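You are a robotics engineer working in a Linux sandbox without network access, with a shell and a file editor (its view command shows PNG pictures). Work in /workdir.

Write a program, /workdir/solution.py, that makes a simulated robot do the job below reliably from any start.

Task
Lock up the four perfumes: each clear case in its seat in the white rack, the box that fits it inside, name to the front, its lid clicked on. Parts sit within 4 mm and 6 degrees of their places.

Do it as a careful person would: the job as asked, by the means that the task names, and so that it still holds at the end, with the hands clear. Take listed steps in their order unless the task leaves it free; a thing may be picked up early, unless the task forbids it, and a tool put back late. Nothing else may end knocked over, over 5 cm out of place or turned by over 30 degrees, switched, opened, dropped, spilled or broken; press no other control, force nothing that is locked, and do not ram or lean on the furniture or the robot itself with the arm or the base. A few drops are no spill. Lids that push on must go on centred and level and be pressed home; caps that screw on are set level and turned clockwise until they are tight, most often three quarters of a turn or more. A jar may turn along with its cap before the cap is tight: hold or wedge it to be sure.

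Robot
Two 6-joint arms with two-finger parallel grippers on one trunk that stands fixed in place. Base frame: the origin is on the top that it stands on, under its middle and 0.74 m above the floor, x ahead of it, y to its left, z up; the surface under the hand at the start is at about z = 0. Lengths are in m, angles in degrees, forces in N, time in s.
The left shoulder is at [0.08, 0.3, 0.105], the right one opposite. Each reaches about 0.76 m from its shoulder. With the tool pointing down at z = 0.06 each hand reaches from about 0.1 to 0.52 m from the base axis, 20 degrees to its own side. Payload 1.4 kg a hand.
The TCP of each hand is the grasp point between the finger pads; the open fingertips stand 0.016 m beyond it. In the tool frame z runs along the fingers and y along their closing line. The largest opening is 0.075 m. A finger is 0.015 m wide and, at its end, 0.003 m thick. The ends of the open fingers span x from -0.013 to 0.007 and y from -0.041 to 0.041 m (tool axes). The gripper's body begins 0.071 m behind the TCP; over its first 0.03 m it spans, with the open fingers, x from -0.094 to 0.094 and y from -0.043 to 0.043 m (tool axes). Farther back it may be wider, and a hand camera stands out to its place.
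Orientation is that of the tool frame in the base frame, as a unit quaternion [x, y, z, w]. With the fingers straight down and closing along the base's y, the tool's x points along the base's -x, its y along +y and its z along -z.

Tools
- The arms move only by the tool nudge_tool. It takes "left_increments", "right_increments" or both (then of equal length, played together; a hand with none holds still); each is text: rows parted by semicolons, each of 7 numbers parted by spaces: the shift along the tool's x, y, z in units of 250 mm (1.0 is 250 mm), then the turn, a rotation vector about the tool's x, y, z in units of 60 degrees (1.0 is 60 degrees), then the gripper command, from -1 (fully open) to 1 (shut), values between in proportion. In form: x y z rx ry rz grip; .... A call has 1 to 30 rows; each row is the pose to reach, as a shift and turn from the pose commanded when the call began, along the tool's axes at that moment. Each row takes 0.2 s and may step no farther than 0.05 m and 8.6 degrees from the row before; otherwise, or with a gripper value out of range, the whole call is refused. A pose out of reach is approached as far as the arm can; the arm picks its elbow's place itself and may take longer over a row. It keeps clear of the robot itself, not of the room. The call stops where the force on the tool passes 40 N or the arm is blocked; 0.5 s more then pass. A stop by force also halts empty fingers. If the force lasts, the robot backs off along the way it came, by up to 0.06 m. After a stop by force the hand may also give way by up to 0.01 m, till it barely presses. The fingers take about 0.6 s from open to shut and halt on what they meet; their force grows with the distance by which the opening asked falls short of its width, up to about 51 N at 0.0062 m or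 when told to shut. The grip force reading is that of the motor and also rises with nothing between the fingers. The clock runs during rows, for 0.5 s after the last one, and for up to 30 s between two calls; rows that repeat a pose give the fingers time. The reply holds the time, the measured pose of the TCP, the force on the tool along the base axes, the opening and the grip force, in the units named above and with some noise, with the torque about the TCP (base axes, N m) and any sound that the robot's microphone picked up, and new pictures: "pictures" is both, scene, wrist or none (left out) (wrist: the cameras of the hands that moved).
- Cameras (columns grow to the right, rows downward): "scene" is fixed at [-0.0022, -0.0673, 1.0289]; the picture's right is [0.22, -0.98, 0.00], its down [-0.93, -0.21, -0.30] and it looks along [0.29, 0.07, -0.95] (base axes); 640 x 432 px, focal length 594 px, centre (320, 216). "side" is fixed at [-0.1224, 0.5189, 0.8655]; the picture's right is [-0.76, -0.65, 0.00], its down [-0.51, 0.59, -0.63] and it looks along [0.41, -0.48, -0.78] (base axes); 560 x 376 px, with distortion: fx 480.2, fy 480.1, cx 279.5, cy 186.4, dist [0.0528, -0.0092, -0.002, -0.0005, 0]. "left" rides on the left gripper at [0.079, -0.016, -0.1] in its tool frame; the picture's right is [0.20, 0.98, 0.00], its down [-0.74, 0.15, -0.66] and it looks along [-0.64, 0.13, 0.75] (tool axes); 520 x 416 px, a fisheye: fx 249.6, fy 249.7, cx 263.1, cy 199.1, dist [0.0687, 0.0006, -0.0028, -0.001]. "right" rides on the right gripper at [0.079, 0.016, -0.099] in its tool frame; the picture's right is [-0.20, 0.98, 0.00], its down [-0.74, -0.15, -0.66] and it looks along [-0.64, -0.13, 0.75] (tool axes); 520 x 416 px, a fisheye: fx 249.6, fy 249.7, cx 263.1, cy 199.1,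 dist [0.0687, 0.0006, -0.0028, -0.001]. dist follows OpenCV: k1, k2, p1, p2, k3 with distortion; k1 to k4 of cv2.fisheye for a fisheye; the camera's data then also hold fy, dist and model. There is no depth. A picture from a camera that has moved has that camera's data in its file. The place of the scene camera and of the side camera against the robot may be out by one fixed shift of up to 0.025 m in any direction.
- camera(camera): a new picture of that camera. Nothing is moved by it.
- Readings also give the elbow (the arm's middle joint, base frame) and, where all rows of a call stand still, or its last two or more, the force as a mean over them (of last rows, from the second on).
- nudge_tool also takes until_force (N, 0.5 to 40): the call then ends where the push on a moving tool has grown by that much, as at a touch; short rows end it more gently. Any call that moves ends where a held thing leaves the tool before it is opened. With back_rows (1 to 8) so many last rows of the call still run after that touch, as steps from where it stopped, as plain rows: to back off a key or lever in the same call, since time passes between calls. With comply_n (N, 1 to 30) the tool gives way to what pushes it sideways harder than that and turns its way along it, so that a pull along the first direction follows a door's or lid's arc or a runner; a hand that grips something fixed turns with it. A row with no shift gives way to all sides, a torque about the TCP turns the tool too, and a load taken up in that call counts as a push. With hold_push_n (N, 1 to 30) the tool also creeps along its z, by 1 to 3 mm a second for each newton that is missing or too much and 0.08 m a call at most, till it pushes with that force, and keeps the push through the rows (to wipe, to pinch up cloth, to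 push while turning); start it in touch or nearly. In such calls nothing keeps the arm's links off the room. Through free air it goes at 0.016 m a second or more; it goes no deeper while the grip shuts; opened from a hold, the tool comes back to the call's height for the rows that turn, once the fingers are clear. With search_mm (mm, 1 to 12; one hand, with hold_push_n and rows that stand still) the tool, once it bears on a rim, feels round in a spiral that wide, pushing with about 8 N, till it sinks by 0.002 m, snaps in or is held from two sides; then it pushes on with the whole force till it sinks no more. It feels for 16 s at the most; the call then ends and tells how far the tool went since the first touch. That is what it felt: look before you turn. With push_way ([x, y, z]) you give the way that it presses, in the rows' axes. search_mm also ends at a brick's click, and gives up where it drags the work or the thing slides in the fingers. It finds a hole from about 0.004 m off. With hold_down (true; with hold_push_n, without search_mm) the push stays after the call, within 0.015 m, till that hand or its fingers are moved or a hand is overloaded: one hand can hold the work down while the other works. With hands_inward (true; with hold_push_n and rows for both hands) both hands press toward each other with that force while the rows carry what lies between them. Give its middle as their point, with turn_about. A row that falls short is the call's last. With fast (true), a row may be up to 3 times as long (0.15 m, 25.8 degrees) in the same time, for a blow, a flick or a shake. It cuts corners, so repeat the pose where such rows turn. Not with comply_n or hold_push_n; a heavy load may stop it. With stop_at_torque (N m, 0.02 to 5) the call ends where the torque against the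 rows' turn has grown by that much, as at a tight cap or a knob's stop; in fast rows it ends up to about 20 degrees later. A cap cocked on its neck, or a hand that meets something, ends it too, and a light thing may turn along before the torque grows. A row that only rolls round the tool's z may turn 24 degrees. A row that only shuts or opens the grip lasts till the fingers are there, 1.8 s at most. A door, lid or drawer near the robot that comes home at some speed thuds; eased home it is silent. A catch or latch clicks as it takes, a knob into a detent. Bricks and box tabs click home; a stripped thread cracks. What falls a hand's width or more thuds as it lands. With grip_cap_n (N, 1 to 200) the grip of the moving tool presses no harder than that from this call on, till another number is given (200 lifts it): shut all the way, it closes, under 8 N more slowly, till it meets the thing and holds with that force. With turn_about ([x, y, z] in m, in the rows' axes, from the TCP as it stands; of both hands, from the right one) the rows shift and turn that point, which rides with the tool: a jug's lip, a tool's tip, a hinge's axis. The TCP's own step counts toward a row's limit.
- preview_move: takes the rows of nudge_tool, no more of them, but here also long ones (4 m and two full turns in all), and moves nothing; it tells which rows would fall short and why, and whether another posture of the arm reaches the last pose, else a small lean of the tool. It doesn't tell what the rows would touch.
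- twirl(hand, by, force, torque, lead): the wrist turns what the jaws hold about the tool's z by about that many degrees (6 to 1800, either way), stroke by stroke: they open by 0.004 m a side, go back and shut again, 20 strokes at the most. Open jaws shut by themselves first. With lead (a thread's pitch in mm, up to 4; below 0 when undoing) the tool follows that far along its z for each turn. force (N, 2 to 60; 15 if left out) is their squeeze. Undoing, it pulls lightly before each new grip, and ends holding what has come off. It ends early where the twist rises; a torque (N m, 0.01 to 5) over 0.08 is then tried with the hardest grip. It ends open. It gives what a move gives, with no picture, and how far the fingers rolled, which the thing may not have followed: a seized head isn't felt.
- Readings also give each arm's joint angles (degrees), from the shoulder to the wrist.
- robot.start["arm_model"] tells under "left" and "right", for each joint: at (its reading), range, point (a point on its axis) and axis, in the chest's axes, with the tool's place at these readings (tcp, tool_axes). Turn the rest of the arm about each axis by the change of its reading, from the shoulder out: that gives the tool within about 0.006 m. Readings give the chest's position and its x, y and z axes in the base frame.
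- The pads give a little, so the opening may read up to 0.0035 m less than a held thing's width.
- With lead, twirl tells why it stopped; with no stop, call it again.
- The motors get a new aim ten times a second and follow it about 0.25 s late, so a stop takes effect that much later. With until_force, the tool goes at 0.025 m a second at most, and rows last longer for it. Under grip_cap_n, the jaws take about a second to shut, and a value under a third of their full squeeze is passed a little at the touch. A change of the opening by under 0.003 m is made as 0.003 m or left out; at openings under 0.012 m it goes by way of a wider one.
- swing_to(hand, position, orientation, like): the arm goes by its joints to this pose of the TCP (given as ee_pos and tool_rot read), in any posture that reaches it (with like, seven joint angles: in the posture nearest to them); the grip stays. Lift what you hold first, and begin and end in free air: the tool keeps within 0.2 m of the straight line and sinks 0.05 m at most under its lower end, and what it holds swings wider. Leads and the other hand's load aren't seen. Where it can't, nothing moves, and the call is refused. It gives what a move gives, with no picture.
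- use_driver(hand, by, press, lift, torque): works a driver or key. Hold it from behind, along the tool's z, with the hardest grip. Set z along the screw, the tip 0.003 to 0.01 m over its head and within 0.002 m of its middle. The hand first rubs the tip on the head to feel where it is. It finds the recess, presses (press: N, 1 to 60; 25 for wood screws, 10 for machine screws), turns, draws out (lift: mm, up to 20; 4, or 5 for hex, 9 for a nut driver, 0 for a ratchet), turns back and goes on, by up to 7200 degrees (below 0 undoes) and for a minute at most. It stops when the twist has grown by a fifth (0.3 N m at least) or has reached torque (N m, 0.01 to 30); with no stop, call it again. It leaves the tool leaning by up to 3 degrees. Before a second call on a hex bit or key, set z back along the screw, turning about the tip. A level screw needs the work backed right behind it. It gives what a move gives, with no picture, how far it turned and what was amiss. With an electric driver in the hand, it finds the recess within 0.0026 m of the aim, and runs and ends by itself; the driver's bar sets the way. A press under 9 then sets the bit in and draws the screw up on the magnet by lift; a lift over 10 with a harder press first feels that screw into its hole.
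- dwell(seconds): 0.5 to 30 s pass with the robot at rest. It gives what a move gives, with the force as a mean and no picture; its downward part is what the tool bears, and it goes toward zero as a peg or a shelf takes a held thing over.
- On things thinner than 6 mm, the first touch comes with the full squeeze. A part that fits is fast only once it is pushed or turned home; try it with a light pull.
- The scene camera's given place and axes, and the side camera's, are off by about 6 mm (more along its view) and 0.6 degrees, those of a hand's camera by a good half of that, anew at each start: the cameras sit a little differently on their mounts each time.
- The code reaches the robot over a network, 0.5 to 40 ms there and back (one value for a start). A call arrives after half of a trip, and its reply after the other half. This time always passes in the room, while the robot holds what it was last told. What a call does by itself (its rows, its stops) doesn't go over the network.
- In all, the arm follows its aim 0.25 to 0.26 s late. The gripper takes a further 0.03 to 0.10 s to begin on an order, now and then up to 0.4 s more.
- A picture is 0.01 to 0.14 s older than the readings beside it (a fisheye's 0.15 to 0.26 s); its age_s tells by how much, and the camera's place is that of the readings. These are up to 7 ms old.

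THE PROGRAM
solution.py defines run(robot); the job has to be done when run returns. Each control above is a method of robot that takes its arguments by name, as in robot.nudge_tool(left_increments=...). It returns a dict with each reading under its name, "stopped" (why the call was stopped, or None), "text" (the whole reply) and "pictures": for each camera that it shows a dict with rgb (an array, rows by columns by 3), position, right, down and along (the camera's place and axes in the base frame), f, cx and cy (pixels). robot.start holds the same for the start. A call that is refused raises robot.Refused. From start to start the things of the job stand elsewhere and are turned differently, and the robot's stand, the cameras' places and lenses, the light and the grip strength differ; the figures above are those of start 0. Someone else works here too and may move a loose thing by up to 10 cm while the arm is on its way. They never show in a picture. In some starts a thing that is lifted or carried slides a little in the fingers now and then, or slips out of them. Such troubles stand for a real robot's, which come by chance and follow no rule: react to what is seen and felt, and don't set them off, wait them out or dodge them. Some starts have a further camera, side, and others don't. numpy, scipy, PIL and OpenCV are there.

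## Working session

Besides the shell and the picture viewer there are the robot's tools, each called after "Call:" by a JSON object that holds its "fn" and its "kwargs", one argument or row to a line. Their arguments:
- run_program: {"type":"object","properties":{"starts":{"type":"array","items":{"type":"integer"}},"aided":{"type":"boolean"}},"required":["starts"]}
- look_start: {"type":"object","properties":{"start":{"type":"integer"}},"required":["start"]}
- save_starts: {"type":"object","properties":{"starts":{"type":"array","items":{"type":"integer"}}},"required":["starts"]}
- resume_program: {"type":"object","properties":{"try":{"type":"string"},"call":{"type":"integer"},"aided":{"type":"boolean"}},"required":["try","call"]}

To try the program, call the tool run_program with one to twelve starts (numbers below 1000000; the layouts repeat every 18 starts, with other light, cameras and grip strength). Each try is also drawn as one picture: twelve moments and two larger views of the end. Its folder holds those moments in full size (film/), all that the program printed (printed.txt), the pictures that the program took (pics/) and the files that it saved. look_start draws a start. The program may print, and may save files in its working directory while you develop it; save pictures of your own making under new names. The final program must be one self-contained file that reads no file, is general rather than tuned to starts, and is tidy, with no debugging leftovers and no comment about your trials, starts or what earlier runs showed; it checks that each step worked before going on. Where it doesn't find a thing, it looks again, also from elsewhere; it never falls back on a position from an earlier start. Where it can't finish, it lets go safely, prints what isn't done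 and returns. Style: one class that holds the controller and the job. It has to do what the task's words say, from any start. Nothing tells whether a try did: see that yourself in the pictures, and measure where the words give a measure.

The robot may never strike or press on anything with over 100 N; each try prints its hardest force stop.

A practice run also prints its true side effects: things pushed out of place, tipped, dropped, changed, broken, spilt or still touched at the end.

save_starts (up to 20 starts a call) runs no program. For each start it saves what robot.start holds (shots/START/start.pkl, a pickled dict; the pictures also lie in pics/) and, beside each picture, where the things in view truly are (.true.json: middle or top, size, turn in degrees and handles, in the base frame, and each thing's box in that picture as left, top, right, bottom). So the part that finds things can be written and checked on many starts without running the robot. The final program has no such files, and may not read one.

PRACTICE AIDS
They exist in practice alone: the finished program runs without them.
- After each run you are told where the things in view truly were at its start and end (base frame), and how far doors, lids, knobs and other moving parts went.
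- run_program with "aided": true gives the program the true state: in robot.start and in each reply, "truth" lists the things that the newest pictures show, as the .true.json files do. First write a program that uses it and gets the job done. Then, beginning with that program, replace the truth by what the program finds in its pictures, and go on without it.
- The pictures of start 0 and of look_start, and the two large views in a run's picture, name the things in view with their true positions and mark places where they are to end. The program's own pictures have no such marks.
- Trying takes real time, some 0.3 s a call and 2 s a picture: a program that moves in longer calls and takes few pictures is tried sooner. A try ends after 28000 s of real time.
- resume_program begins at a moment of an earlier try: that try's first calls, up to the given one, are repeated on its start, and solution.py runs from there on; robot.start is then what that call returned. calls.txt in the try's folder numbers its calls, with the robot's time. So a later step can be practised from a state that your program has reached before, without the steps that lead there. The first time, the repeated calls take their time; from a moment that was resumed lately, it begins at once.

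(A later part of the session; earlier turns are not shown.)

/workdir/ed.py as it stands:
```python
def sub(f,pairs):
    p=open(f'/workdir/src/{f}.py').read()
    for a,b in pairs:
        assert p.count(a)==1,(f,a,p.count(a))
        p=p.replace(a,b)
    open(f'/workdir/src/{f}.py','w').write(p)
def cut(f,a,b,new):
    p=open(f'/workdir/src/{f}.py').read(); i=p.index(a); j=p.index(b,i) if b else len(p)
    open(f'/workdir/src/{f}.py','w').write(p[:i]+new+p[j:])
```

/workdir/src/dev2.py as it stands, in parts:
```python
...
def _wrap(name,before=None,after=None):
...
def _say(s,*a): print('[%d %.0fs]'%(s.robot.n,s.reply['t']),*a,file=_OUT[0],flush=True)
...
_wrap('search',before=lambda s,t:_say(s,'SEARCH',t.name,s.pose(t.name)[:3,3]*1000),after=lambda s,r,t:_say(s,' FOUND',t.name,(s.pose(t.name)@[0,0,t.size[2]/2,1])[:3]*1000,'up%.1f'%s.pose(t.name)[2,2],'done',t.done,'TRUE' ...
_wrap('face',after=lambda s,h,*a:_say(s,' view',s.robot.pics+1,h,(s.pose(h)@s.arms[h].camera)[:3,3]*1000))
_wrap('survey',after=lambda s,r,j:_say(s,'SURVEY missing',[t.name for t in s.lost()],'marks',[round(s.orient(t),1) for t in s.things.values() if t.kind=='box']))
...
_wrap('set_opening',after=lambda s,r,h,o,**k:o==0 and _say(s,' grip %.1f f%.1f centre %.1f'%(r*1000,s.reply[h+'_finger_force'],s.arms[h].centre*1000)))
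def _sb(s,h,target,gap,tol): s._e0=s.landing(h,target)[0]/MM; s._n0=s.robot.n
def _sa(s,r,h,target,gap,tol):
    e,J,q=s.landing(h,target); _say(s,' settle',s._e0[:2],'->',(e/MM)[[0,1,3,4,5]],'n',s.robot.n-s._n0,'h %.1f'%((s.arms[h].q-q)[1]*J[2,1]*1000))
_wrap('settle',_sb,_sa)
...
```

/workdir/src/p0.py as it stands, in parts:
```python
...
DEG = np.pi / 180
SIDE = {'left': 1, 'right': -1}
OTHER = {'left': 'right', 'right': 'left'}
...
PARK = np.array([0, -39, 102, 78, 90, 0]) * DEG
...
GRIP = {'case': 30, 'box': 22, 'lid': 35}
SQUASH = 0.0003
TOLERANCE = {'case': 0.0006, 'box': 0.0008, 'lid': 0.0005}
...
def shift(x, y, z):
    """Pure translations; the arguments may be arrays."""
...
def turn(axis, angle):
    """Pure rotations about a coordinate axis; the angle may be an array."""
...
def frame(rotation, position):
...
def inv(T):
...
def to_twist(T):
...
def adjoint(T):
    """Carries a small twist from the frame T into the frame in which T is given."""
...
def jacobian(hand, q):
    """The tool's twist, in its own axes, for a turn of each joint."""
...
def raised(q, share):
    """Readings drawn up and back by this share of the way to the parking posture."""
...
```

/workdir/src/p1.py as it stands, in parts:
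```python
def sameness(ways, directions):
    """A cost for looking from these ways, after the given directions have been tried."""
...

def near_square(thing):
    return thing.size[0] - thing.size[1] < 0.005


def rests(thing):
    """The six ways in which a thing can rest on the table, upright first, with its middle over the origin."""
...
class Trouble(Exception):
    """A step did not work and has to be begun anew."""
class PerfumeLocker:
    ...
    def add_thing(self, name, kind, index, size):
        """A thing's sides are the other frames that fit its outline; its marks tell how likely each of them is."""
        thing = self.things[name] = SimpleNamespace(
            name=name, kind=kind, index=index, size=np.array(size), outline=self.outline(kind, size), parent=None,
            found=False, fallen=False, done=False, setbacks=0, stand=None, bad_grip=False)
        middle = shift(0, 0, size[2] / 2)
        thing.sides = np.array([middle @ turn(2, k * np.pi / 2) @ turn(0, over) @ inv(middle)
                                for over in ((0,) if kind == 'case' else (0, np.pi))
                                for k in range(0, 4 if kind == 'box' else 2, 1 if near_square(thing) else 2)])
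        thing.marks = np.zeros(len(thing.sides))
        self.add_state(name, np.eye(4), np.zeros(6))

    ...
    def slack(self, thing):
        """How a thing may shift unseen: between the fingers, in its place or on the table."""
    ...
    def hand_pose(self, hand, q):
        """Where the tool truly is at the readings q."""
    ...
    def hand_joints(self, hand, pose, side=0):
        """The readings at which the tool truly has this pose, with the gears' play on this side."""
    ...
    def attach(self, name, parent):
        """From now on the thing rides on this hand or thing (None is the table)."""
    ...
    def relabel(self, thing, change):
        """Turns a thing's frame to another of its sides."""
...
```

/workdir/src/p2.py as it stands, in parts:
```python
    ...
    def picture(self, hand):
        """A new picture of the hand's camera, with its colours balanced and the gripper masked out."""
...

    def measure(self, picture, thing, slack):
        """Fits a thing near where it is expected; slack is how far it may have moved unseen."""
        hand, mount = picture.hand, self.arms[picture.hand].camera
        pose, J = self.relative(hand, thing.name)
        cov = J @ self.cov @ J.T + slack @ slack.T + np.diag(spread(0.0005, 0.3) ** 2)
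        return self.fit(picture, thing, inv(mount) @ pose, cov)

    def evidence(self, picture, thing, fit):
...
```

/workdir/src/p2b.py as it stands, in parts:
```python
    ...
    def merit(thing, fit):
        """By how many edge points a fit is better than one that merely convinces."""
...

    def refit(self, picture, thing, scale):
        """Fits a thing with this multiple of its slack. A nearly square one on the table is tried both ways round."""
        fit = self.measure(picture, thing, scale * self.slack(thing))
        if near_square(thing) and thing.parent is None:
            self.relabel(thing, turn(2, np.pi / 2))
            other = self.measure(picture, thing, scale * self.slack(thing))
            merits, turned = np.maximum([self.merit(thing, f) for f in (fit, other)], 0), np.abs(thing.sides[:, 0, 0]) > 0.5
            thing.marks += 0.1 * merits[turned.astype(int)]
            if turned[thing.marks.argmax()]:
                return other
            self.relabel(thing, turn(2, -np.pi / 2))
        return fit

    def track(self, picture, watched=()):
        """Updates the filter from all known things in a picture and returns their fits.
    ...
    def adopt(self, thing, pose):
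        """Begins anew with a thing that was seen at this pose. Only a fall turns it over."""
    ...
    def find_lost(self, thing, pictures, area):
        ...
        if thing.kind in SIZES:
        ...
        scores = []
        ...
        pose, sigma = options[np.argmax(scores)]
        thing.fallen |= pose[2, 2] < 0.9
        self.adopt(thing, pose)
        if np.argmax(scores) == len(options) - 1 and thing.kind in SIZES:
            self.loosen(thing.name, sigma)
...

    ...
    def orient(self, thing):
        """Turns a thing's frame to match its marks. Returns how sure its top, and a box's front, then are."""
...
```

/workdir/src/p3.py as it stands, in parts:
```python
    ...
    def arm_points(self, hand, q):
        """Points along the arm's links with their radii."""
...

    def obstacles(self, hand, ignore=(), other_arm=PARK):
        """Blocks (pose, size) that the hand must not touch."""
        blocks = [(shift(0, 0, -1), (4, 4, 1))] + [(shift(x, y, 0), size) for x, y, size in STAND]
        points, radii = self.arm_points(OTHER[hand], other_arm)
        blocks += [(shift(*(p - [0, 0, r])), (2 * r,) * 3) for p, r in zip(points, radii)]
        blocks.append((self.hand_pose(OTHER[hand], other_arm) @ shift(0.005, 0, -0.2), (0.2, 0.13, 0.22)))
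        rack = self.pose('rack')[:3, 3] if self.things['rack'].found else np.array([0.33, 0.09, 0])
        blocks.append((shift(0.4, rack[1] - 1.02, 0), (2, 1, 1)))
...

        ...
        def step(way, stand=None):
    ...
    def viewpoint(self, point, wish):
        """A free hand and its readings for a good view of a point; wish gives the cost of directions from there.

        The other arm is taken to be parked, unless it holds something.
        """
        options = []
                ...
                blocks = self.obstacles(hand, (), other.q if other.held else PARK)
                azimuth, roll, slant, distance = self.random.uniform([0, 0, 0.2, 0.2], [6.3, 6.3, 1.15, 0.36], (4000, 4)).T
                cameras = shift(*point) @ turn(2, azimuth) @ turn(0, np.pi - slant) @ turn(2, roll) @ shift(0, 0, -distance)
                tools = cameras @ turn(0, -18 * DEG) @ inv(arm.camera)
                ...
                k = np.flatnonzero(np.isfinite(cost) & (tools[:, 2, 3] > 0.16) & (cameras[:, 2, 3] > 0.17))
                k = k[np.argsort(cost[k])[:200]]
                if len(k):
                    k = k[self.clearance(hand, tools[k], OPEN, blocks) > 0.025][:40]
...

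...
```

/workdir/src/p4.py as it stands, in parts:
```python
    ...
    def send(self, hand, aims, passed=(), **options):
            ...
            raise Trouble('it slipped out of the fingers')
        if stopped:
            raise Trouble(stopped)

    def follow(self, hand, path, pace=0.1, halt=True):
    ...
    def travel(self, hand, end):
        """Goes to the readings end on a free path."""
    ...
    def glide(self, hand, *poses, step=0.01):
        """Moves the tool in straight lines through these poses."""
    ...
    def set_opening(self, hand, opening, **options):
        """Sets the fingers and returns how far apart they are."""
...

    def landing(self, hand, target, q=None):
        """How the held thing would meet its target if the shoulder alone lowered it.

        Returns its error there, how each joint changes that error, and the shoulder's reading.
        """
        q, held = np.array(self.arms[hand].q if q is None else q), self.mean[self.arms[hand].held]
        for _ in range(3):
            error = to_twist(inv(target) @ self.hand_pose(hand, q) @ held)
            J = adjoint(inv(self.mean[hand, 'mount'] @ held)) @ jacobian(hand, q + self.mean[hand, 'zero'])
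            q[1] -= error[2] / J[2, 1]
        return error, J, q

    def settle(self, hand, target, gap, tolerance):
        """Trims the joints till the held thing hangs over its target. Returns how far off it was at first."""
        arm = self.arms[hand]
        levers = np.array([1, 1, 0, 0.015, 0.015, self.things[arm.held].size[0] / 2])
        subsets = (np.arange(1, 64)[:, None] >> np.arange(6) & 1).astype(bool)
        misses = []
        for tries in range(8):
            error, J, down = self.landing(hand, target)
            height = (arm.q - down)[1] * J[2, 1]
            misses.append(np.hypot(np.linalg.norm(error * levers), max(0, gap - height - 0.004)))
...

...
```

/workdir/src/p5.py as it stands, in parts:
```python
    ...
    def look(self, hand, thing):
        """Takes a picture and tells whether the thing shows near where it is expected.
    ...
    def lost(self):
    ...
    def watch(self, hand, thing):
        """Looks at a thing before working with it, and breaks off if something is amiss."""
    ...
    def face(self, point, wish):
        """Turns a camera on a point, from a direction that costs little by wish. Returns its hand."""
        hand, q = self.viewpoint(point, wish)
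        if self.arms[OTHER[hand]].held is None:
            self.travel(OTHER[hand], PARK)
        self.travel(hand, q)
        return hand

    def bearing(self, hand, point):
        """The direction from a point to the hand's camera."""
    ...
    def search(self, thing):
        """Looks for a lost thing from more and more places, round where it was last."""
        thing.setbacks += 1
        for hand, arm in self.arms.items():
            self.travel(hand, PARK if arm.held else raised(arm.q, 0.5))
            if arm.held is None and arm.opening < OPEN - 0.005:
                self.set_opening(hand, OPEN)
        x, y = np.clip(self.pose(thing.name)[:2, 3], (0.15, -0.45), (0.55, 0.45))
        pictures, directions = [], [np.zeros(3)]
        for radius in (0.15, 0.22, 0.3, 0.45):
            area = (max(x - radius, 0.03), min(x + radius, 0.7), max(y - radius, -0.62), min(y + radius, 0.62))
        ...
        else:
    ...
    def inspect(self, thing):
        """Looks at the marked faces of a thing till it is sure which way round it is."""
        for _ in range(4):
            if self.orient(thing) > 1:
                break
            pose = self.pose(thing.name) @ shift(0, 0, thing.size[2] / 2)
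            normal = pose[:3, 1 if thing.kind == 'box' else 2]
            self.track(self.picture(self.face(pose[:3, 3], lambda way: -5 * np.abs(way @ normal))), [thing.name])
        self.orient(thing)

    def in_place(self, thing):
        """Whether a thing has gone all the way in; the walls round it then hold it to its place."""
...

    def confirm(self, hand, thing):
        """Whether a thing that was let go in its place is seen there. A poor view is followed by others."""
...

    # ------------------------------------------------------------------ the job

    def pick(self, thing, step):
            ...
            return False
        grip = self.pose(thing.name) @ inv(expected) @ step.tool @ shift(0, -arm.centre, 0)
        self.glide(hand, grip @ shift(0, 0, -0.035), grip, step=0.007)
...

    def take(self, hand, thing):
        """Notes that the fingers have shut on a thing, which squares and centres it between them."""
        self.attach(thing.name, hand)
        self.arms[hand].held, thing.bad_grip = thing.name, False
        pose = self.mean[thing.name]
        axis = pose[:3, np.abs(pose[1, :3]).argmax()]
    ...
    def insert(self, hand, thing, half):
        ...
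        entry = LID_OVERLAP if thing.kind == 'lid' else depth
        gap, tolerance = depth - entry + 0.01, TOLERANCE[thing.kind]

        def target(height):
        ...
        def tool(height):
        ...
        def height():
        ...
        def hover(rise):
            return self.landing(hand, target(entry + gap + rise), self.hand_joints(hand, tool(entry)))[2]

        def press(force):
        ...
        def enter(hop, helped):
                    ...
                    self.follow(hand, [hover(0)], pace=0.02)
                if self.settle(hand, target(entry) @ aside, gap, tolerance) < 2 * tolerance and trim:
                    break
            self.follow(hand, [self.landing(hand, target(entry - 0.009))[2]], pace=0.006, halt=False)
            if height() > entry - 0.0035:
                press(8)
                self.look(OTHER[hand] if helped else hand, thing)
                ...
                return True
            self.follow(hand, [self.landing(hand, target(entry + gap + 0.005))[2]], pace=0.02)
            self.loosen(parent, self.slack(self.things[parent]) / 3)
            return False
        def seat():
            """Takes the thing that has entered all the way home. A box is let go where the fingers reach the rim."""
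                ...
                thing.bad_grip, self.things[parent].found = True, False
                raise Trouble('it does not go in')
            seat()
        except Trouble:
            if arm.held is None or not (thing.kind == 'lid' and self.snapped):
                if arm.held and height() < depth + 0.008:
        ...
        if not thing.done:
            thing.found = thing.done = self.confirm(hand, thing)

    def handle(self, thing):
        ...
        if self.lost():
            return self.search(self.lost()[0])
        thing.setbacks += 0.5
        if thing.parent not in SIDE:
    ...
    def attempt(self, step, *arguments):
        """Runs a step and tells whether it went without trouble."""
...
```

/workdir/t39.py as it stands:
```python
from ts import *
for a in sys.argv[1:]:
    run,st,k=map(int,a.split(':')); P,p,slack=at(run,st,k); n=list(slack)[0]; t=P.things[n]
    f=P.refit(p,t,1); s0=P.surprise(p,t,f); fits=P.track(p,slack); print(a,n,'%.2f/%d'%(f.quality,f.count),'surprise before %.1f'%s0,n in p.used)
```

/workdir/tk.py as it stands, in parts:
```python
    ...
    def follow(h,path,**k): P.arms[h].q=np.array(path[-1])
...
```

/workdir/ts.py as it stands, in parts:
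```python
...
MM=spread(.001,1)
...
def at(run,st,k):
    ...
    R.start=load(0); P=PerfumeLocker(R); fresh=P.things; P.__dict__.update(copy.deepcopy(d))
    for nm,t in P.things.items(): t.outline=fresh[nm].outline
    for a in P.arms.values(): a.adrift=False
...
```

View /workdir/v/m0.png

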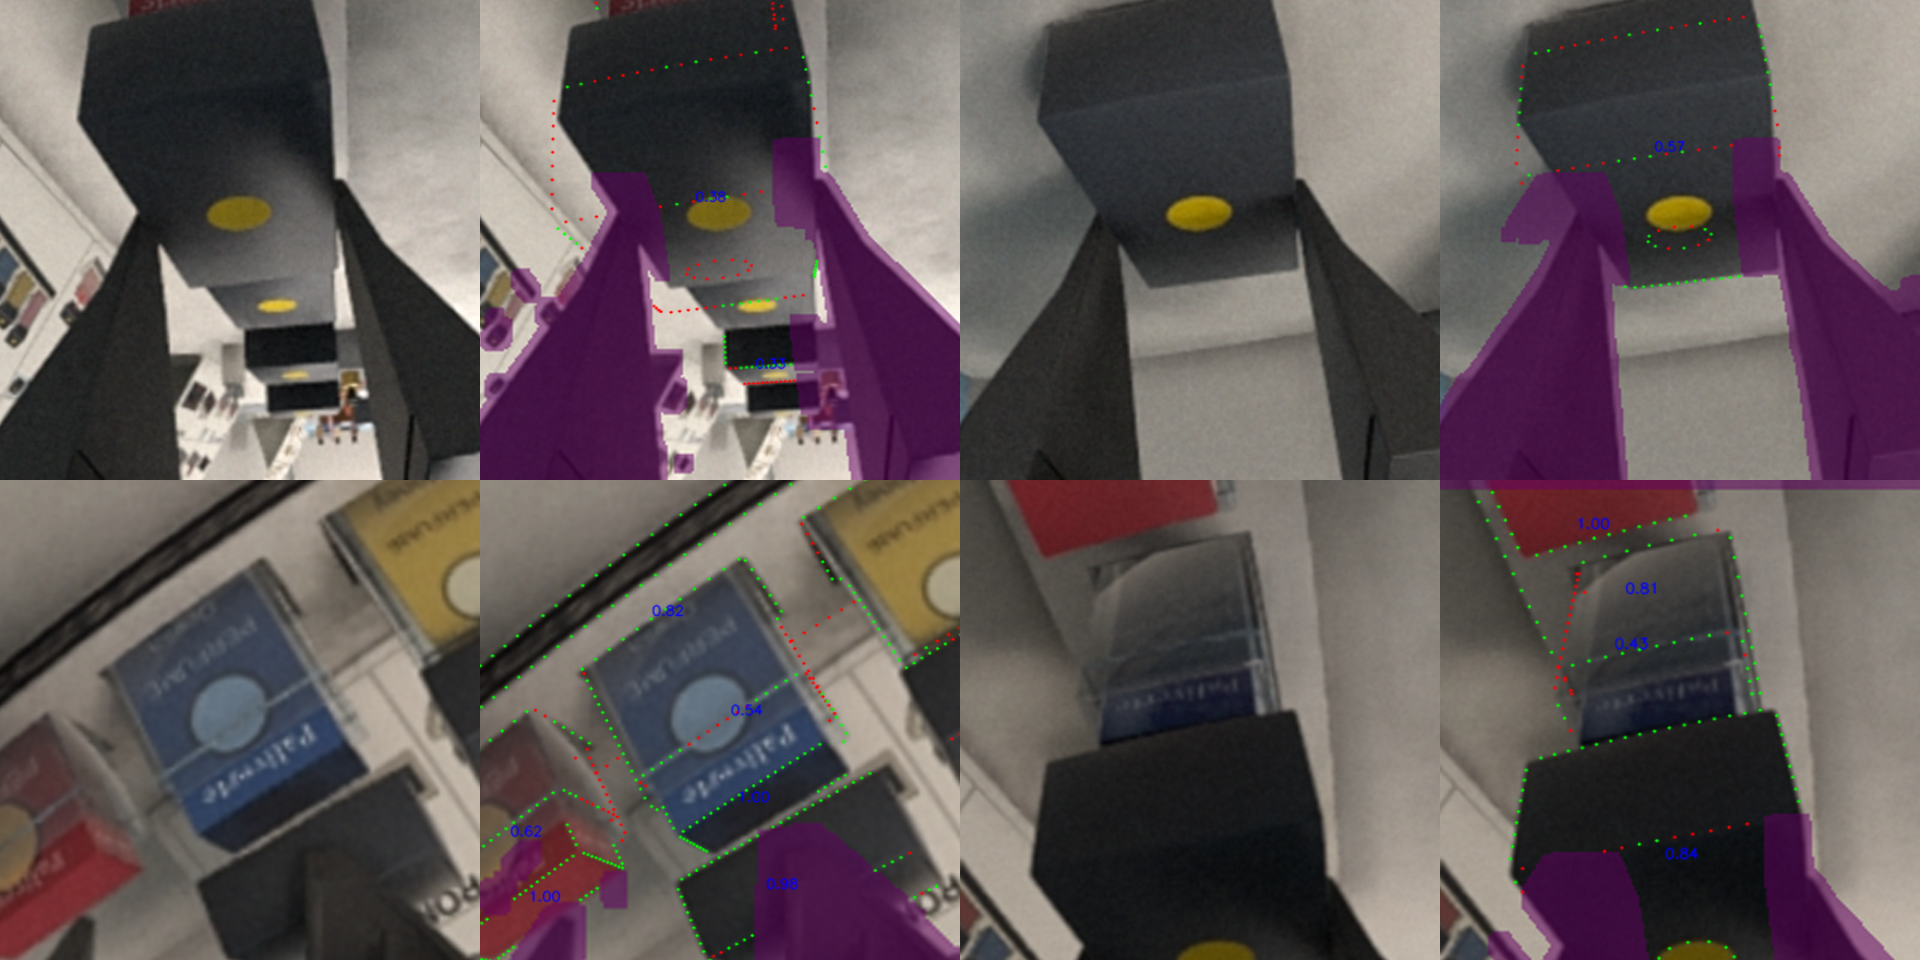

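```bash
cd /workdir && export OMP_NUM_THREADS=1 OPENBLAS_NUM_THREADS=1 && cp -r src src_v2 && grep -n "near_square" src/p[0-5].py src/p2b.py && python3 - <<'EOF'
from ed import *
# --- near-square in either plane
sub('p1',[('''def near_square(thing):
    return thing.size[0] - thing.size[1] < 0.005


''',''),
('''        middle = shift(0, 0, size[2] / 2)
        thing.sides = np.array([middle @ turn(2, k * np.pi / 2) @ turn(0, over) @ inv(middle)
                                for over in ((0,) if kind == 'case' else (0, np.pi))
                                for k in range(0, 4 if kind == 'box' else 2, 1 if near_square(thing) else 2)])
''','''        middle, axis = shift(0, 0, size[2] / 2), 1 if abs(size[0] - size[2]) < 0.005 else 2
        square = abs(size[0] - size[3 - axis]) < 0.005
        thing.sides = np.array([middle @ turn(axis, k * np.pi / 2) @ turn(0, over) @ inv(middle)
                                for over in ((0,) if kind == 'case' else (0, np.pi))
                                for k in range(0, 4 if kind == 'box' else 2, 1 if square else 2)])
        thing.quarter = thing.sides[1] if square else None
'''),
('''        """A thing's sides are the other frames that fit its outline; its marks tell how likely each of them is."""
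''','''        """A thing's sides are the other frames that fit its outline; its marks tell how likely each of them is.

        Where two of its lengths are nearly the same, a quarter turn leads to another side.
        """
''')])
sub('p2b',[('''        if near_square(thing) and thing.parent is None:
            self.relabel(thing, turn(2, np.pi / 2))
''','''        if thing.quarter is not None and thing.parent is None:
            self.relabel(thing, thing.quarter)
'''),
("            self.relabel(thing, turn(2, -np.pi / 2))\n","            self.relabel(thing, inv(thing.quarter))\n"),
('''        thing.fallen |= pose[2, 2] < 0.9
        self.adopt(thing, pose)
''','''        thing.fallen |= (pose @ thing.sides)[:, 2, 2].max() < 0.9
        self.adopt(thing, pose)
'''),
# --- slides
('''    def refit(self, picture, thing, scale):
        """Fits a thing with this multiple of its slack. A nearly square one on the table is tried both ways round."""
        fit = self.measure(picture, thing, scale * self.slack(thing))
''','''    def refit(self, picture, thing, scale):
        """Fits a thing with this multiple of its slack.

        A held thing may have slid down; a nearly square one on the table is tried both ways round.
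        """
        fit = self.measure(picture, thing, scale * self.slack(thing))
        if scale > 1 and thing.parent in SIDE:
            slid = [self.measure(picture, thing, 2 * self.slack(thing), drop) for drop in (0.008, 0.016)]
            return max([fit, *slid], key=lambda f: self.merit(thing, f))
''')])
sub('p2',[('''    def measure(self, picture, thing, slack):
        """Fits a thing near where it is expected; slack is how far it may have moved unseen."""
''','''    def measure(self, picture, thing, slack, drop=0):
        """Fits a thing near where it is expected, or a drop below; slack is how far it may have moved unseen."""
'''),
('''        return self.fit(picture, thing, inv(mount) @ pose, cov)
''','''        return self.fit(picture, thing, inv(mount) @ shift(*-drop * self.pose(hand)[2, :3]) @ pose, cov)
''')])
# --- the other arm
sub('p3',[('''    def obstacles(self, hand, ignore=(), other_arm=PARK):
''','''    def arm_blocks(self, hand, q, berth=0):
        """Blocks (pose, size) that cover an arm and a berth round it."""
        points, radii = self.arm_points(hand, q)
        blocks = [(shift(*(p - [0, 0, r])), (2 * r,) * 3) for p, r in zip(points, radii + berth)]
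        return blocks + [(self.hand_pose(hand, q) @ shift(0.005, 0, -0.2 - berth), np.add((0.2, 0.13, 0.22), [2 * berth, 2 * berth, berth]))]

    def obstacles(self, hand, ignore=(), other_arm=PARK):
'''),
('''        points, radii = self.arm_points(OTHER[hand], other_arm)
        blocks += [(shift(*(p - [0, 0, r])), (2 * r,) * 3) for p, r in zip(points, radii)]
        blocks.append((self.hand_pose(OTHER[hand], other_arm) @ shift(0.005, 0, -0.2), (0.2, 0.13, 0.22)))
''','''        blocks += self.arm_blocks(OTHER[hand], other_arm)
'''),
('''        The other arm is taken to be parked, unless it holds something.
''','''        The other arm is taken to be parked, unless it holds something; then it is left room to lower that.
'''),
('''                azimuth, roll, slant, distance = self.random.uniform([0, 0, 0.2, 0.2], [6.3, 6.3, 1.15, 0.36], (4000, 4)).T
''','''                if other.held:
                    berth = 0.03 + 0.003 * self.things[other.held].setbacks
                    blocks += self.arm_blocks(OTHER[hand], other.q + np.array([0, 7, 2, 0, 0, 0]) * DEG, berth)
                azimuth, roll, slant, far = self.random.uniform([0, 0, 0.2, 0], [6.3, 6.3, 1.15, 1], (6000, 4)).T
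                distance = 0.2 + 0.3 * far ** 2
'''),
("                k = k[np.argsort(cost[k])[:200]]\n","                k = k[np.argsort(cost[k])[:400]]\n")])
sub('p4',[('''        if stopped:
            raise Trouble(stopped)
''','''        if stopped or 'meet the other arm' in self.reply['text']:
            raise Trouble(stopped or 'the other arm is in the way')
'''),
('''    def landing(self, hand, target, q=None):
        """How the held thing would meet its target if the shoulder alone lowered it.

        Returns its error there, how each joint changes that error, and the shoulder's reading.
        """
        q, held = np.array(self.arms[hand].q if q is None else q), self.mean[self.arms[hand].held]
        for _ in range(3):
            error = to_twist(inv(target) @ self.hand_pose(hand, q) @ held)
            J = adjoint(inv(self.mean[hand, 'mount'] @ held)) @ jacobian(hand, q + self.mean[hand, 'zero'])
''','''    def landing(self, hand, carried, target, q=None):
        """How an upright frame that the hand carries would meet its target if the shoulder alone lowered it.

        Returns its error there, how each joint changes that error, and the readings there.
        """
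        q = np.array(self.arms[hand].q if q is None else q)
        for _ in range(3):
            error = to_twist(inv(target) @ self.hand_pose(hand, q) @ carried)
            J = adjoint(inv(self.mean[hand, 'mount'] @ carried)) @ jacobian(hand, q + self.mean[hand, 'zero'])
'''),
('''    def settle(self, hand, target, gap, tolerance):
        """Trims the joints till the held thing hangs over its target. Returns how far off it was at first."""
        arm = self.arms[hand]
        levers = np.array([1, 1, 0, 0.015, 0.015, self.things[arm.held].size[0] / 2])
''','''    def lower(self, hand, carried, target, pace=0.006):
        """Brings a carried frame to its target's height with the shoulder alone. Returns how far above it then is."""
        self.follow(hand, [self.landing(hand, carried, target)[2]], pace, halt=False)
        return (inv(target) @ self.pose(hand) @ carried)[2, 3]

    def settle(self, hand, carried, target, gap, levers, tolerance):
        """Trims the joints till a carried frame hangs over its target. Returns how far off it was at first.

        The levers tell how much each of its six errors counts.
        """
        arm, levers = self.arms[hand], np.array(levers)
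'''),
("            error, J, down = self.landing(hand, target)\n","            error, J, down = self.landing(hand, carried, target)\n")])

sub('p5',[('''        hand, q = self.viewpoint(point, wish)
        if self.arms[OTHER[hand]].held is None:
            self.travel(OTHER[hand], PARK)
        self.travel(hand, q)
''','''        for hand, arm in self.arms.items():
            if arm.held:
                self.travel(hand, PARK)
        hand, q = self.viewpoint(point, wish)
        self.travel(OTHER[hand], PARK)
        self.travel(hand, q)
'''),
('''            self.travel(hand, PARK if arm.held else raised(arm.q, 0.5))
''','''            self.travel(hand, raised(arm.q, 0.5))
'''),
('''        for _ in range(4):
            if self.orient(thing) > 1:
                break
            pose = self.pose(thing.name) @ shift(0, 0, thing.size[2] / 2)
            normal = pose[:3, 1 if thing.kind == 'box' else 2]
            self.track(self.picture(self.face(pose[:3, 3], lambda way: -5 * np.abs(way @ normal))), [thing.name])
        self.orient(thing)
''','''        directions = [np.zeros(3)]
        while self.orient(thing) < 1 and len(directions) < 5:
            pose = self.pose(thing.name) @ shift(0, 0, thing.size[2] / 2)
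            normal = pose[:3, 1 if thing.kind == 'box' else 2]
            hand = self.face(pose[:3, 3], lambda way: sameness(way, directions) - 5 * np.abs(way @ normal))
            self.track(self.picture(hand), [thing.name])
            directions.append(self.bearing(hand, pose[:3, 3]))
'''),
('''            return self.search(self.lost()[0])
''','''            return (self.recheck if self.lost()[0].parent else self.search)(self.lost()[0])
'''),
('''            thing.found = thing.done = self.confirm(hand, thing)
''','''            thing.found = thing.done = self.look(hand, thing) and self.in_place(thing)
'''),
('''            return self.landing(hand, target(entry + gap + rise), self.hand_joints(hand, tool(entry)))[2]
''','''            return self.landing(hand, self.mean[thing.name], target(entry + gap + rise), self.hand_joints(hand, tool(entry)))[2]
'''),
('''        gap, tolerance = depth - entry + 0.01, TOLERANCE[thing.kind]
''','''        gap, tolerance, levers = depth - entry + 0.01, TOLERANCE[thing.kind], (1, 1, 0, 0.015, 0.015, thing.size[0] / 2)
'''),
('''                if self.settle(hand, target(entry) @ aside, gap, tolerance) < 2 * tolerance and trim:
                    break
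            self.follow(hand, [self.landing(hand, target(entry - 0.009))[2]], pace=0.006, halt=False)
            if height() > entry - 0.0035:
''','''                if self.settle(hand, self.mean[thing.name], target(entry) @ aside, gap, levers, tolerance) < 2 * tolerance and trim:
                    break
            self.lower(hand, self.mean[thing.name], target(entry - 0.009))
            if height() > entry - 0.0035:
'''),
('''            self.follow(hand, [self.landing(hand, target(entry + gap + 0.005))[2]], pace=0.02)
''','''            self.lower(hand, self.mean[thing.name], target(entry + gap + 0.005), pace=0.015)
'''),
('''                raise Trouble('it does not go in')
            seat()
''','''                raise Trouble('it does not go in')
            self.attempt(self.travel, OTHER[hand], PARK)
            seat()
'''),
])
cut('p5','    def confirm(self, hand, thing):','    # ------------------------------------------------------------------ the job','''    def recheck(self, thing):
        """Looks from several sides at a thing that should be in its place. If it isn't, it is loose or lost."""
        top, directions, seen = (self.pose(thing.name) @ [0, 0, thing.size[2], 1])[:3], [np.zeros(3)], False
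        thing.setbacks += 0.5
        while not seen and len(directions) < 4:
            hand = self.face(top, lambda way: sameness(way, directions))
            thing.found = True
            thing.found = seen = self.look(hand, thing)
            directions.append(self.bearing(hand, top))
        thing.done = seen and self.in_place(thing)
        if not thing.done:
            self.attach(thing.name, None)

''')
cut('p5','        grip = self.pose(thing.name) @ inv(expected) @ step.tool','    def take(self, hand, thing):','''        hold, opening = inv(expected) @ step.tool @ shift(0, -arm.centre, 0), arm.opening
        if opening - step.width < 0.01:
            self.straddle(hand, thing, hold)
        else:
            self.glide(hand, self.pose(thing.name) @ hold @ shift(0, 0, -0.035), self.pose(thing.name) @ hold, step=0.007)
        if not -0.0035 < self.set_opening(hand, 0, grip_cap_n=GRIP[thing.kind]) - step.width < 0.006:
            thing.found = False
            self.set_opening(hand, opening)
            self.glide(hand, self.pose(hand) @ shift(0, 0, -0.045))
            raise Trouble('the grip missed')
        self.take(hand, thing)
        self.glide(hand, shift(0, 0, 0.03) @ self.pose(hand))
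        arm.opening = self.reply[hand + '_grip_width']
        closing = np.abs(self.mean[thing.name] @ thing.sides)[:, 1, :3].argmax(1)
        misfit = np.abs(thing.size[closing] - SQUASH - arm.opening)
        thing.marks -= 20 * (misfit > misfit.min())
        thing.bad_grip = misfit.min() > 0.002
        self.orient(thing)
        if self.look(hand, thing):
            arm.centre += 0.6 * ((self.mean[thing.name] @ [0, 0, thing.size[2] / 2, 1])[1] - arm.centre)
        return True

    def straddle(self, hand, thing, hold):
        """Lowers the open fingers round a thing that barely fits between them, to the pose hold in its frame."""
        grip = self.pose(thing.name) @ hold
        level = inv(grip) @ shift(*grip[:3, 3]) @ turn(2, np.arctan2(-grip[0, 1], grip[1, 1]))

        def target(height):
            return self.pose(thing.name) @ hold @ level @ shift(0, 0, height)

        self.glide(hand, shift(0, 0, 0.032) @ grip)
        for trim in range(3):
            self.watch(hand, thing)
            if self.settle(hand, level, target(0.018), 0.012, (0.2, 1, 0, 0.02, 0.005, 0.02), 0.0004) < 0.0006 and trim:
                break
        if self.lower(hand, level, target(0.009)) > 0.006 or self.lower(hand, level, target(0)) > 0.006:
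            self.lower(hand, level, target(0.035), pace=0.015)
            raise Trouble('the fingers do not pass')

''')
sub('p5',[("        self.arms[hand].held, thing.bad_grip = thing.name, False\n","        self.arms[hand].held = thing.name\n")])
sub('dev2',[('''def _sb(s,h,target,gap,tol): s._e0=s.landing(h,target)[0]/MM; s._n0=s.robot.n
def _sa(s,r,h,target,gap,tol):
    e,J,q=s.landing(h,target);''','''def _sb(s,h,c,target,*a): s._e0=s.landing(h,c,target)[0]/MM; s._n0=s.robot.n
def _sa(s,r,h,c,target,*a):
    e,J,q=s.landing(h,c,target);'''),
("_wrap('face',","_wrap('lower',after=lambda s,r,h,*a,**k:s.arms[h].held or _say(s,' lower short %.1f'%(r*1000),'F',np.array(s.reply[h+'_force'])))\n_wrap('recheck',after=lambda s,r,t:_say(s,' RECHECK',t.name,t.found,t.done))\n_wrap('face',")])
EOF
python3 build.py rec,p0,p1,p2,p2b,p3,p4,p5,dev,dev2 && python3 -c "import solution" && sed -i 's/for nm,t in P.things.items(): t.outline=fresh\[nm\].outline/for nm,t in P.things.items():\n        t.outline=fresh[nm].outline\n        if not hasattr(t,"quarter"): t.quarter=fresh[nm].quarter if len(t.sides)==len(fresh[nm].sides) else None/' ts.py && python3 t39.py 17:11:103 17:11:104 && time python3 tk.py help 0 18 v | cut -c1-420 | sed -E 's/[a-z]{3}:[lr]-?[0-9]+\*? ?//g' | head -20
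```

```text
src/p1.py:8:def near_square(thing):
src/p1.py:55:                                for k in range(0, 4 if kind == 'box' else 2, 1 if near_square(thing) else 2)])
src/p2b.py:35:        if near_square(thing) and thing.parent is None:
17:11:103 squat lid 0.41/83 surprise before 8.8 True
17:11:104 squat lid 0.24/71 surprise before 4.5 True
0 ok 9s regrips 2 (az33 el36 d37) (az27 el33 d40) (az14 el33 d38) (az91 el30 d36) (az87 el24 d33) (az97 el33 d36) (az-8 el24 d32) (az-29 el24 d33) (az84 el24 d31) (az-8 el29 d37) (az20 el35 d35) (az-18 el26 d42) 
1 ok 9s regrips 3 (az-28 el29 d45) (az-13 el32 d39) (az10 el28 d40) (az23 el30 d36) (az85 el24 d36) (az-51 el28 d40) (az-90 el26 d33) (az-19 el24 d32) (az82 el25 d34) (az-17 el28 d38) (az-6 el25 d29) (az-36 el30 d36) 
2 ok 10s regrips 3 (az-23 el32 d37) (az-38 el25 d39) (az73 el26 d38) (az95 el28 d38) (az90 el28 d38) (az-54 el31 d43) (az-3 el26 d31) (az-10 el34 d33) (az11 el27 d35) (az-10 el28 d39) (az-3 el24 d32) (az-18 el35 d37) 
3 ok 10s regrips 3 (az-20 el27 d40) (az12 el29 d36) (az15 el29 d40) (az25 el31 d42) (az87 el29 d34) (az-66 el25 d39) (az-77 el25 d36) (az-16 el24 d33) (az19 el31 d36) (az11 el30 d32) (az-8 el27 d31) (az-20 el32 d38) 
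4 ok 9s regrips 3 (az6 el36 d34) (az19 el32 d35) (az80 el33 d43) (az94 el25 d40) (az95 el27 d34) (az95 el25 d35) (az-96 el48 d32) (az-5 el29 d34) (az82 el25 d33) (az14 el24 d30) (az-6 el27 d32) (az-26 el24 d38) 
5 ok 8s regrips 2 (az16 el32 d36) (az27 el36 d39) (az89 el25 d43) (az86 el25 d45) (az98 el26 d32) (az31 el27 d32) (az-62 el32 d42) (az-2 el28 d29) (az47 el25 d31) (az30 el25 d38) (az16 el28 d36) (az17 el29 d33) 
6 ok 9s regrips 3 (az12 el37 d43) (az26 el31 d35) (az7 el35 d38) (az88 el27 d37) (az93 el29 d36) (az82 el25 d39) (az-57 el29 d39) (az-35 el28 d35) (az24 el26 d31) (az-13 el24 d28) (az-13 el32 d34) (az-12 el28 d30) 
7 ok 8s regrips 2 (az-21 el30 d38) (az10 el33 d39) (az80 el29 d37) (az87 el26 d39) (az89 el32 d36) (az-57 el26 d43) (az-91 el26 d39) (az-8 el24 d32) (az85 el24 d35) (az-10 el26 d30) (az-10 el27 d36) (az-5 el28 d29) 
8 ok 10s regrips 4 (az-24 el33 d35) (az9 el26 d39) (az63 el24 d40) (az4 el39 d34) (az72 el25 d32) (az58 el31 d40) (az-18 el24 d31) (az-7 el27 d36) (az10 el35 d36) (az-8 el26 d31) (az-8 el24 d34) (az-14 el32 d31) 
9 ok 11s regrips 2 (az40 el39 d37) (az25 el38 d39) (az92 el30 d39) (az80 el27 d37) (az89 el26 d36) (az93 el26 d38) (az-12 el32 d31) (az-16 el24 d39) (az97 el25 d35) (az44 el25 d33) (az-7 el30 d30) (az34 el25 d38) 
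10 ok 9s regrips 2 (az16 el31 d35) (az21 el30 d38) (az33 el30 d35) (az93 el28 d40) (az76 el27 d30) (az63 el24 d32) (az-73 el29 d40) (az-3 el27 d30) (az102 el28 d36) (az16 el28 d34) (az-9 el27 d31) (az-28 el24 d36) 
11 ok 11s regrips 3 (az11 el34 d39) (az17 el37 d35) (az22 el33 d35) (az88 el25 d40) (az83 el28 d41) (az96 el29 d38) (az-72 el27 d39) (az-10 el31 d34) (az28 el24 d32) (az-23 el26 d30) (az12 el33 d33) (az-16 el29 d32) 
12 ok 7s regrips 1 (az10 el35 d38) (az13 el41 d42) (az12 el32 d36) (az37 el27 d40) (az-17 el24 d30) (az-80 el24 d33) (az-76 el25 d32) (az-38 el31 d35) (az29 el34 d35) (az-20 el32 d32) (az-50 el24 d31) (az-43 el34 d39) 
13 ok 10s regrips 3 (az-27 el35 d38) (az20 el30 d37) (az21 el30 d37) (az84 el28 d38) (az80 el24 d34) (az-15 el26 d32) (az-72 el24 d45) (az-9 el29 d33) (az18 el24 d34) (az-9 el27 d32) (az-24 el30 d35) (az-16 el26 d31) 
14 ok 8s regrips 1 (az12 el37 d37) (az0 el30 d37) (az12 el33 d40) (az27 el25 d41) (az91 el24 d35) (az-11 el27 d33) (az-13 el33 d31) (az-12 el24 d33) (az4 el39 d35) (az6 el25 d29) (az-35 el28 d34) (az-9 el31 d34) 
15 ok 9s regrips 3 (az40 el39 d41) (az30 el32 d35) (az20 el35 d36) (az95 el29 d38) (az98 el26 d30) (az85 el26 d33) (az-20 el28 d31) (az-12 el29 d33) (az81 el24 d33) (az-14 el24 d35) (az0 el27 d34) (az0 el30 d29) 
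16 ok 9s regrips 3 (az-33 el25 d39) (az-26 el30 d37) (az75 el26 d37) (az88 el30 d37) (az69 el33 d43) (az-81 el33 d39) (az-83 el27 d33) (az-94 el25 d37) (az80 el26 d39) (az-11 el26 d29) (az-10 el24 d32) (az-24 el25 d35) 
17 ok 9s regrips 3 (az-17 el31 d37) (az54 el26 d39) (az21 el29 d40) (az85 el28 d41) (az88 el27 d34) (az89 el24 d35) (az-79 el29 d38) (az-12 el28 d39) (az85 el24 d39) (az-6 el25 d29) (az-6 el29 d32) (az-10 el25 d33) 
real	1m26.553s
user	2m37.578s
sys	0m5.140s
```

```bash
cd /workdir && export OMP_NUM_THREADS=1 OPENBLAS_NUM_THREADS=1 && cat > t41.py <<'EOF'
from ts import *
for a in sys.argv[1:]:
    run,st,k=map(int,a.split(':')); P,p,slack=at(run,st,k); n=list(slack)[0]; t=P.things[n]; T0=P.pose(n)
    fits=P.track(p,slack); f=fits[n]; print(a,n,'%.2f/%d'%(f.quality,f.count),n in p.used,to_twist(inv(T0)@P.pose(n))/MM)
EOF
python3 t41.py 17:11:103 17:11:104
```

```text
17:11:103 squat lid 0.77/78 True [  1.    0.4 -15.8   1.1  -3.5  -0.1]
17:11:104 squat lid 0.83/72 True [  0.4   0.8 -16.4   1.7  -2.    0.1]
```

Call:
{"fn": "run_program", "kwargs": {
  "starts": [8,12,13,14],
  "aided": true
}}

```text
start 8: the program ran to its end; ended at 946 s after 408 calls; force stops 0; side effects: none; picture: runs/018_start8/film.png
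truly, at the start (base frame, m): perfume rack middle [0.423, -0.042, 0.011], turned -90.0 degrees; tall security case middle [0.287, 0.316, 0.054], turned -164.0 degrees; perfume box middle [0.421, -0.293, 0.059], turned 81.0 degrees; slim security case middle [0.516, 0.209, 0.046], turned -80.0 degrees; perfume box middle [0.263, -0.35, 0.051], turned -100.0 degrees; broad security case middle [0.366, 0.309, 0.038], turned -80.0 degrees; perfume box middle [0.324, -0.298, 0.043], turned 88.0 degrees; squat security case middle [0.341, 0.185, 0.03], turned -95.0 degrees; perfume box middle [0.559, -0.351, 0.035], turned -79.0 degrees; tall case lid middle [0.261, -0.097, 0.015], turned -61.0 degrees; slim case lid middle [0.329, 0.067, 0.015], turned -110.0 degrees; broad case lid middle [0.301, -0.191, 0.015], turned -54.0 degrees; squat case lid middle [0.157, 0.011, 0.015], turned -86.0 degrees; buff tester bottle middle [0.43, 0.44, 0.037], turned -99.0 degrees; bottle pump middle [0.33, 0.453, 0.052], turned -90.0 degrees; pump holder middle [0.33, 0.485, 0.028], turned -90.0 degrees
truly, at the end (base frame, m): perfume rack middle [0.423, -0.042, 0.011], turned -90.0 degrees; tall security case middle [0.423, 0.102, 0.062], turned 90.0 degrees; perfume box middle [0.424, 0.101, 0.071], turned -90.0 degrees; slim security case middle [0.423, 0.024, 0.054], turned -91.0 degrees; perfume box middle [0.424, 0.023, 0.063], turned -94.0 degrees; broad security case middle [0.423, -0.066, 0.046], turned 90.0 degrees; perfume box middle [0.422, -0.065, 0.055], turned -90.0 degrees; squat security case middle [0.423, -0.165, 0.038], turned -90.0 degrees; perfume box middle [0.424, -0.165, 0.047], turned -90.0 degrees; tall case lid middle [0.423, 0.102, 0.124], turned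 -90.0 degrees; slim case lid middle [0.423, 0.024, 0.108], turned -92.0 degrees; broad case lid middle [0.423, -0.066, 0.092], turned 91.0 degrees; squat case lid middle [0.423, -0.165, 0.076], turned -89.0 degrees; bottle pump middle [0.33, 0.453, 0.052], turned -90.0 degrees; bottle pump middle [0.33, 0.517, 0.052], turned -90.0 degrees; pump holder middle [0.33, 0.485, 0.028], turned -90.0 degrees
T 60 squat case it is not where it should be
calls 408 pics 98 sim 946 real 685 cpu 50

start 12: the program ran to its end; ended at 885 s after 377 calls; force stops 0; side effects: none; picture: runs/018_start12/film.png
truly, at the start (base frame, m): perfume rack middle [0.326, -0.051, 0.011], turned -84.0 degrees; tall security case middle [0.246, 0.331, 0.054], turned -110.0 degrees; perfume box middle [0.388, -0.27, 0.059], turned -101.0 degrees; slim security case middle [0.383, 0.195, 0.046], turned 150.0 degrees; perfume box middle [0.162, -0.39, 0.051], turned -76.0 degrees; broad security case middle [0.425, 0.344, 0.038], turned -106.0 degrees; perfume box middle [0.312, -0.316, 0.043], turned -84.0 degrees; squat security case middle [0.197, 0.217, 0.03], turned -76.0 degrees; perfume box middle [0.381, -0.383, 0.035], turned 109.0 degrees; tall case lid middle [0.19, -0.107, 0.015], turned -59.0 degrees; slim case lid middle [0.206, -0.012, 0.015], turned -103.0 degrees; broad case lid middle [0.193, -0.266, 0.015], turned -166.0 degrees; squat case lid middle [0.193, 0.105, 0.015], turned -85.0 degrees; buff tester bottle middle [0.38, 0.44, 0.037], turned -99.0 degrees; bottle pump middle [0.28, 0.453, 0.052], turned -90.0 degrees; swab pot middle [0.445, 0.48, 0.039], turned 90.0 degrees
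truly, at the end (base frame, m): perfume rack middle [0.326, -0.051, 0.011], turned -84.0 degrees; tall security case middle [0.311, 0.092, 0.062], turned 95.0 degrees; perfume box middle [0.31, 0.093, 0.071], turned -85.0 degrees; slim security case middle [0.319, 0.014, 0.054], turned 96.0 degrees; perfume box middle [0.318, 0.015, 0.063], turned -83.0 degrees; broad security case middle [0.327, -0.073, 0.046], turned 96.0 degrees; perfume box middle [0.328, -0.074, 0.055], turned -85.0 degrees; squat security case middle [0.337, -0.175, 0.038], turned 96.0 degrees; perfume box middle [0.337, -0.175, 0.047], turned -85.0 degrees; tall case lid middle [0.311, 0.092, 0.124], turned -85.0 degrees; slim case lid middle [0.319, 0.014, 0.108], turned -83.0 degrees; broad case lid middle [0.327, -0.073, 0.092], turned 95.0 degrees; squat case lid middle [0.337, -0.175, 0.076], turned -85.0 degrees; bottle pump middle [0.28, 0.453, 0.052], turned -90.0 degrees; bottle pump middle [0.28, 0.517, 0.052], turned -90.0 degrees; pump holder middle [0.28, 0.485, 0.028], turned -90.0 degrees
T 33 squat case it is not where it should be
calls 377 pics 95 sim 885 real 631 cpu 50

start 13: the program ran to its end; ended at 1047 s after 449 calls; force stops 0; side effects: none; picture: runs/018_start13/film.png
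truly, at the start (base frame, m): perfume rack middle [0.378, -0.048, 0.011], turned -92.0 degrees; tall security case middle [0.346, 0.288, 0.054], turned -102.0 degrees; perfume box middle [0.44, -0.286, 0.059], turned -121.0 degrees; slim security case middle [0.478, 0.215, 0.046], turned -129.0 degrees; perfume box middle [0.228, -0.359, 0.051], turned -107.0 degrees; broad security case middle [0.458, 0.333, 0.038], turned -73.0 degrees; perfume box middle [0.366, -0.319, 0.043], turned -80.0 degrees; squat security case middle [0.359, 0.191, 0.03], turned -95.0 degrees; perfume box middle [0.536, -0.34, 0.035], turned -97.0 degrees; tall case lid middle [0.285, -0.075, 0.015], turned -84.0 degrees; slim case lid middle [0.274, 0.058, 0.015], turned -95.0 degrees; broad case lid middle [0.265, -0.209, 0.015], turned -98.0 degrees; squat case lid middle [0.194, 0.066, 0.015], turned 90.0 degrees; buff tester bottle middle [0.43, 0.44, 0.037], turned -99.0 degrees; bottle pump middle [0.33, 0.453, 0.052], turned -90.0 degrees; pump holder middle [0.33, 0.485, 0.028], turned -90.0 degrees
truly, at the end (base frame, m): perfume rack middle [0.379, -0.048, 0.011], turned -92.0 degrees; tall security case middle [0.384, 0.095, 0.062], turned 89.0 degrees; perfume box middle [0.384, 0.094, 0.071], turned -91.0 degrees; slim security case middle [0.381, 0.018, 0.054], turned 87.0 degrees; perfume box middle [0.379, 0.017, 0.063], turned -93.0 degrees; broad security case middle [0.377, -0.071, 0.046], turned 88.0 degrees; perfume box middle [0.377, -0.071, 0.055], turned -93.0 degrees; squat security case middle [0.373, -0.173, 0.038], turned 87.0 degrees; perfume box middle [0.374, -0.174, 0.047], turned -93.0 degrees; tall case lid middle [0.384, 0.095, 0.124], turned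 -90.0 degrees; slim case lid middle [0.381, 0.018, 0.108], turned -93.0 degrees; broad case lid middle [0.377, -0.071, 0.092], turned -93.0 degrees; squat case lid middle [0.373, -0.173, 0.076], turned 86.0 degrees; bottle pump middle [0.33, 0.453, 0.052], turned -90.0 degrees; bottle pump middle [0.33, 0.517, 0.052], turned -90.0 degrees; pump holder middle [0.33, 0.485, 0.028], turned -90.0 degrees
T 284 squat box it sticks
T 294 squat box it sticks
calls 449 pics 111 sim 1047 real 750 cpu 59

start 14: the program ran to its end; ended at 847 s after 362 calls; force stops 0; side effects: none; picture: runs/018_start14/film.png
truly, at the start (base frame, m): perfume rack middle [0.379, -0.002, 0.011], turned -81.0 degrees; tall security case middle [0.212, 0.29, 0.054], turned -49.0 degrees; perfume box middle [0.379, -0.243, 0.059], turned -100.0 degrees; slim security case middle [0.387, 0.253, 0.046], turned -117.0 degrees; perfume box middle [0.255, -0.328, 0.051], turned 131.0 degrees; broad security case middle [0.358, 0.354, 0.038], turned -30.0 degrees; perfume box middle [0.261, -0.239, 0.043], turned -88.0 degrees; squat security case middle [0.307, 0.247, 0.03], turned -102.0 degrees; perfume box middle [0.463, -0.307, 0.035], turned -126.0 degrees; tall case lid middle [0.213, -0.093, 0.015], turned -95.0 degrees; slim case lid middle [0.262, 0.026, 0.015], turned -71.0 degrees; broad case lid middle [0.127, -0.07, 0.015], turned -71.0 degrees; squat case lid middle [0.185, 0.179, 0.015], turned -65.0 degrees; buff tester bottle middle [0.38, 0.49, 0.037], turned -99.0 degrees; bottle pump middle [0.28, 0.503, 0.052], turned -90.0 degrees; swab pot middle [0.445, 0.53, 0.039], turned 90.0 degrees
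truly, at the end (base frame, m): perfume rack middle [0.379, -0.002, 0.011], turned -81.0 degrees; tall security case middle [0.356, 0.139, 0.062], turned -81.0 degrees; perfume box middle [0.355, 0.14, 0.071], turned -81.0 degrees; slim security case middle [0.369, 0.063, 0.054], turned 98.0 degrees; perfume box middle [0.37, 0.065, 0.063], turned -82.0 degrees; broad security case middle [0.382, -0.025, 0.046], turned -81.0 degrees; perfume box middle [0.382, -0.026, 0.055], turned -81.0 degrees; squat security case middle [0.398, -0.125, 0.038], turned 99.0 degrees; perfume box middle [0.397, -0.126, 0.047], turned -81.0 degrees; tall case lid middle [0.356, 0.139, 0.124], turned -81.0 degrees; slim case lid middle [0.369, 0.063, 0.108], turned -83.0 degrees; broad case lid middle [0.382, -0.025, 0.092], turned -81.0 degrees; squat case lid middle [0.398, -0.125, 0.076], turned -81.0 degrees; bottle pump middle [0.28, 0.503, 0.052], turned -90.0 degrees; pump holder middle [0.28, 0.535, 0.028], turned -90.0 degrees; buff tester bottle middle [0.38, 0.49, 0.037], turned -99.0 degrees
T 232 tall lid it is not where it should be
calls 362 pics 90 sim 847 real 615 cpu 47
```

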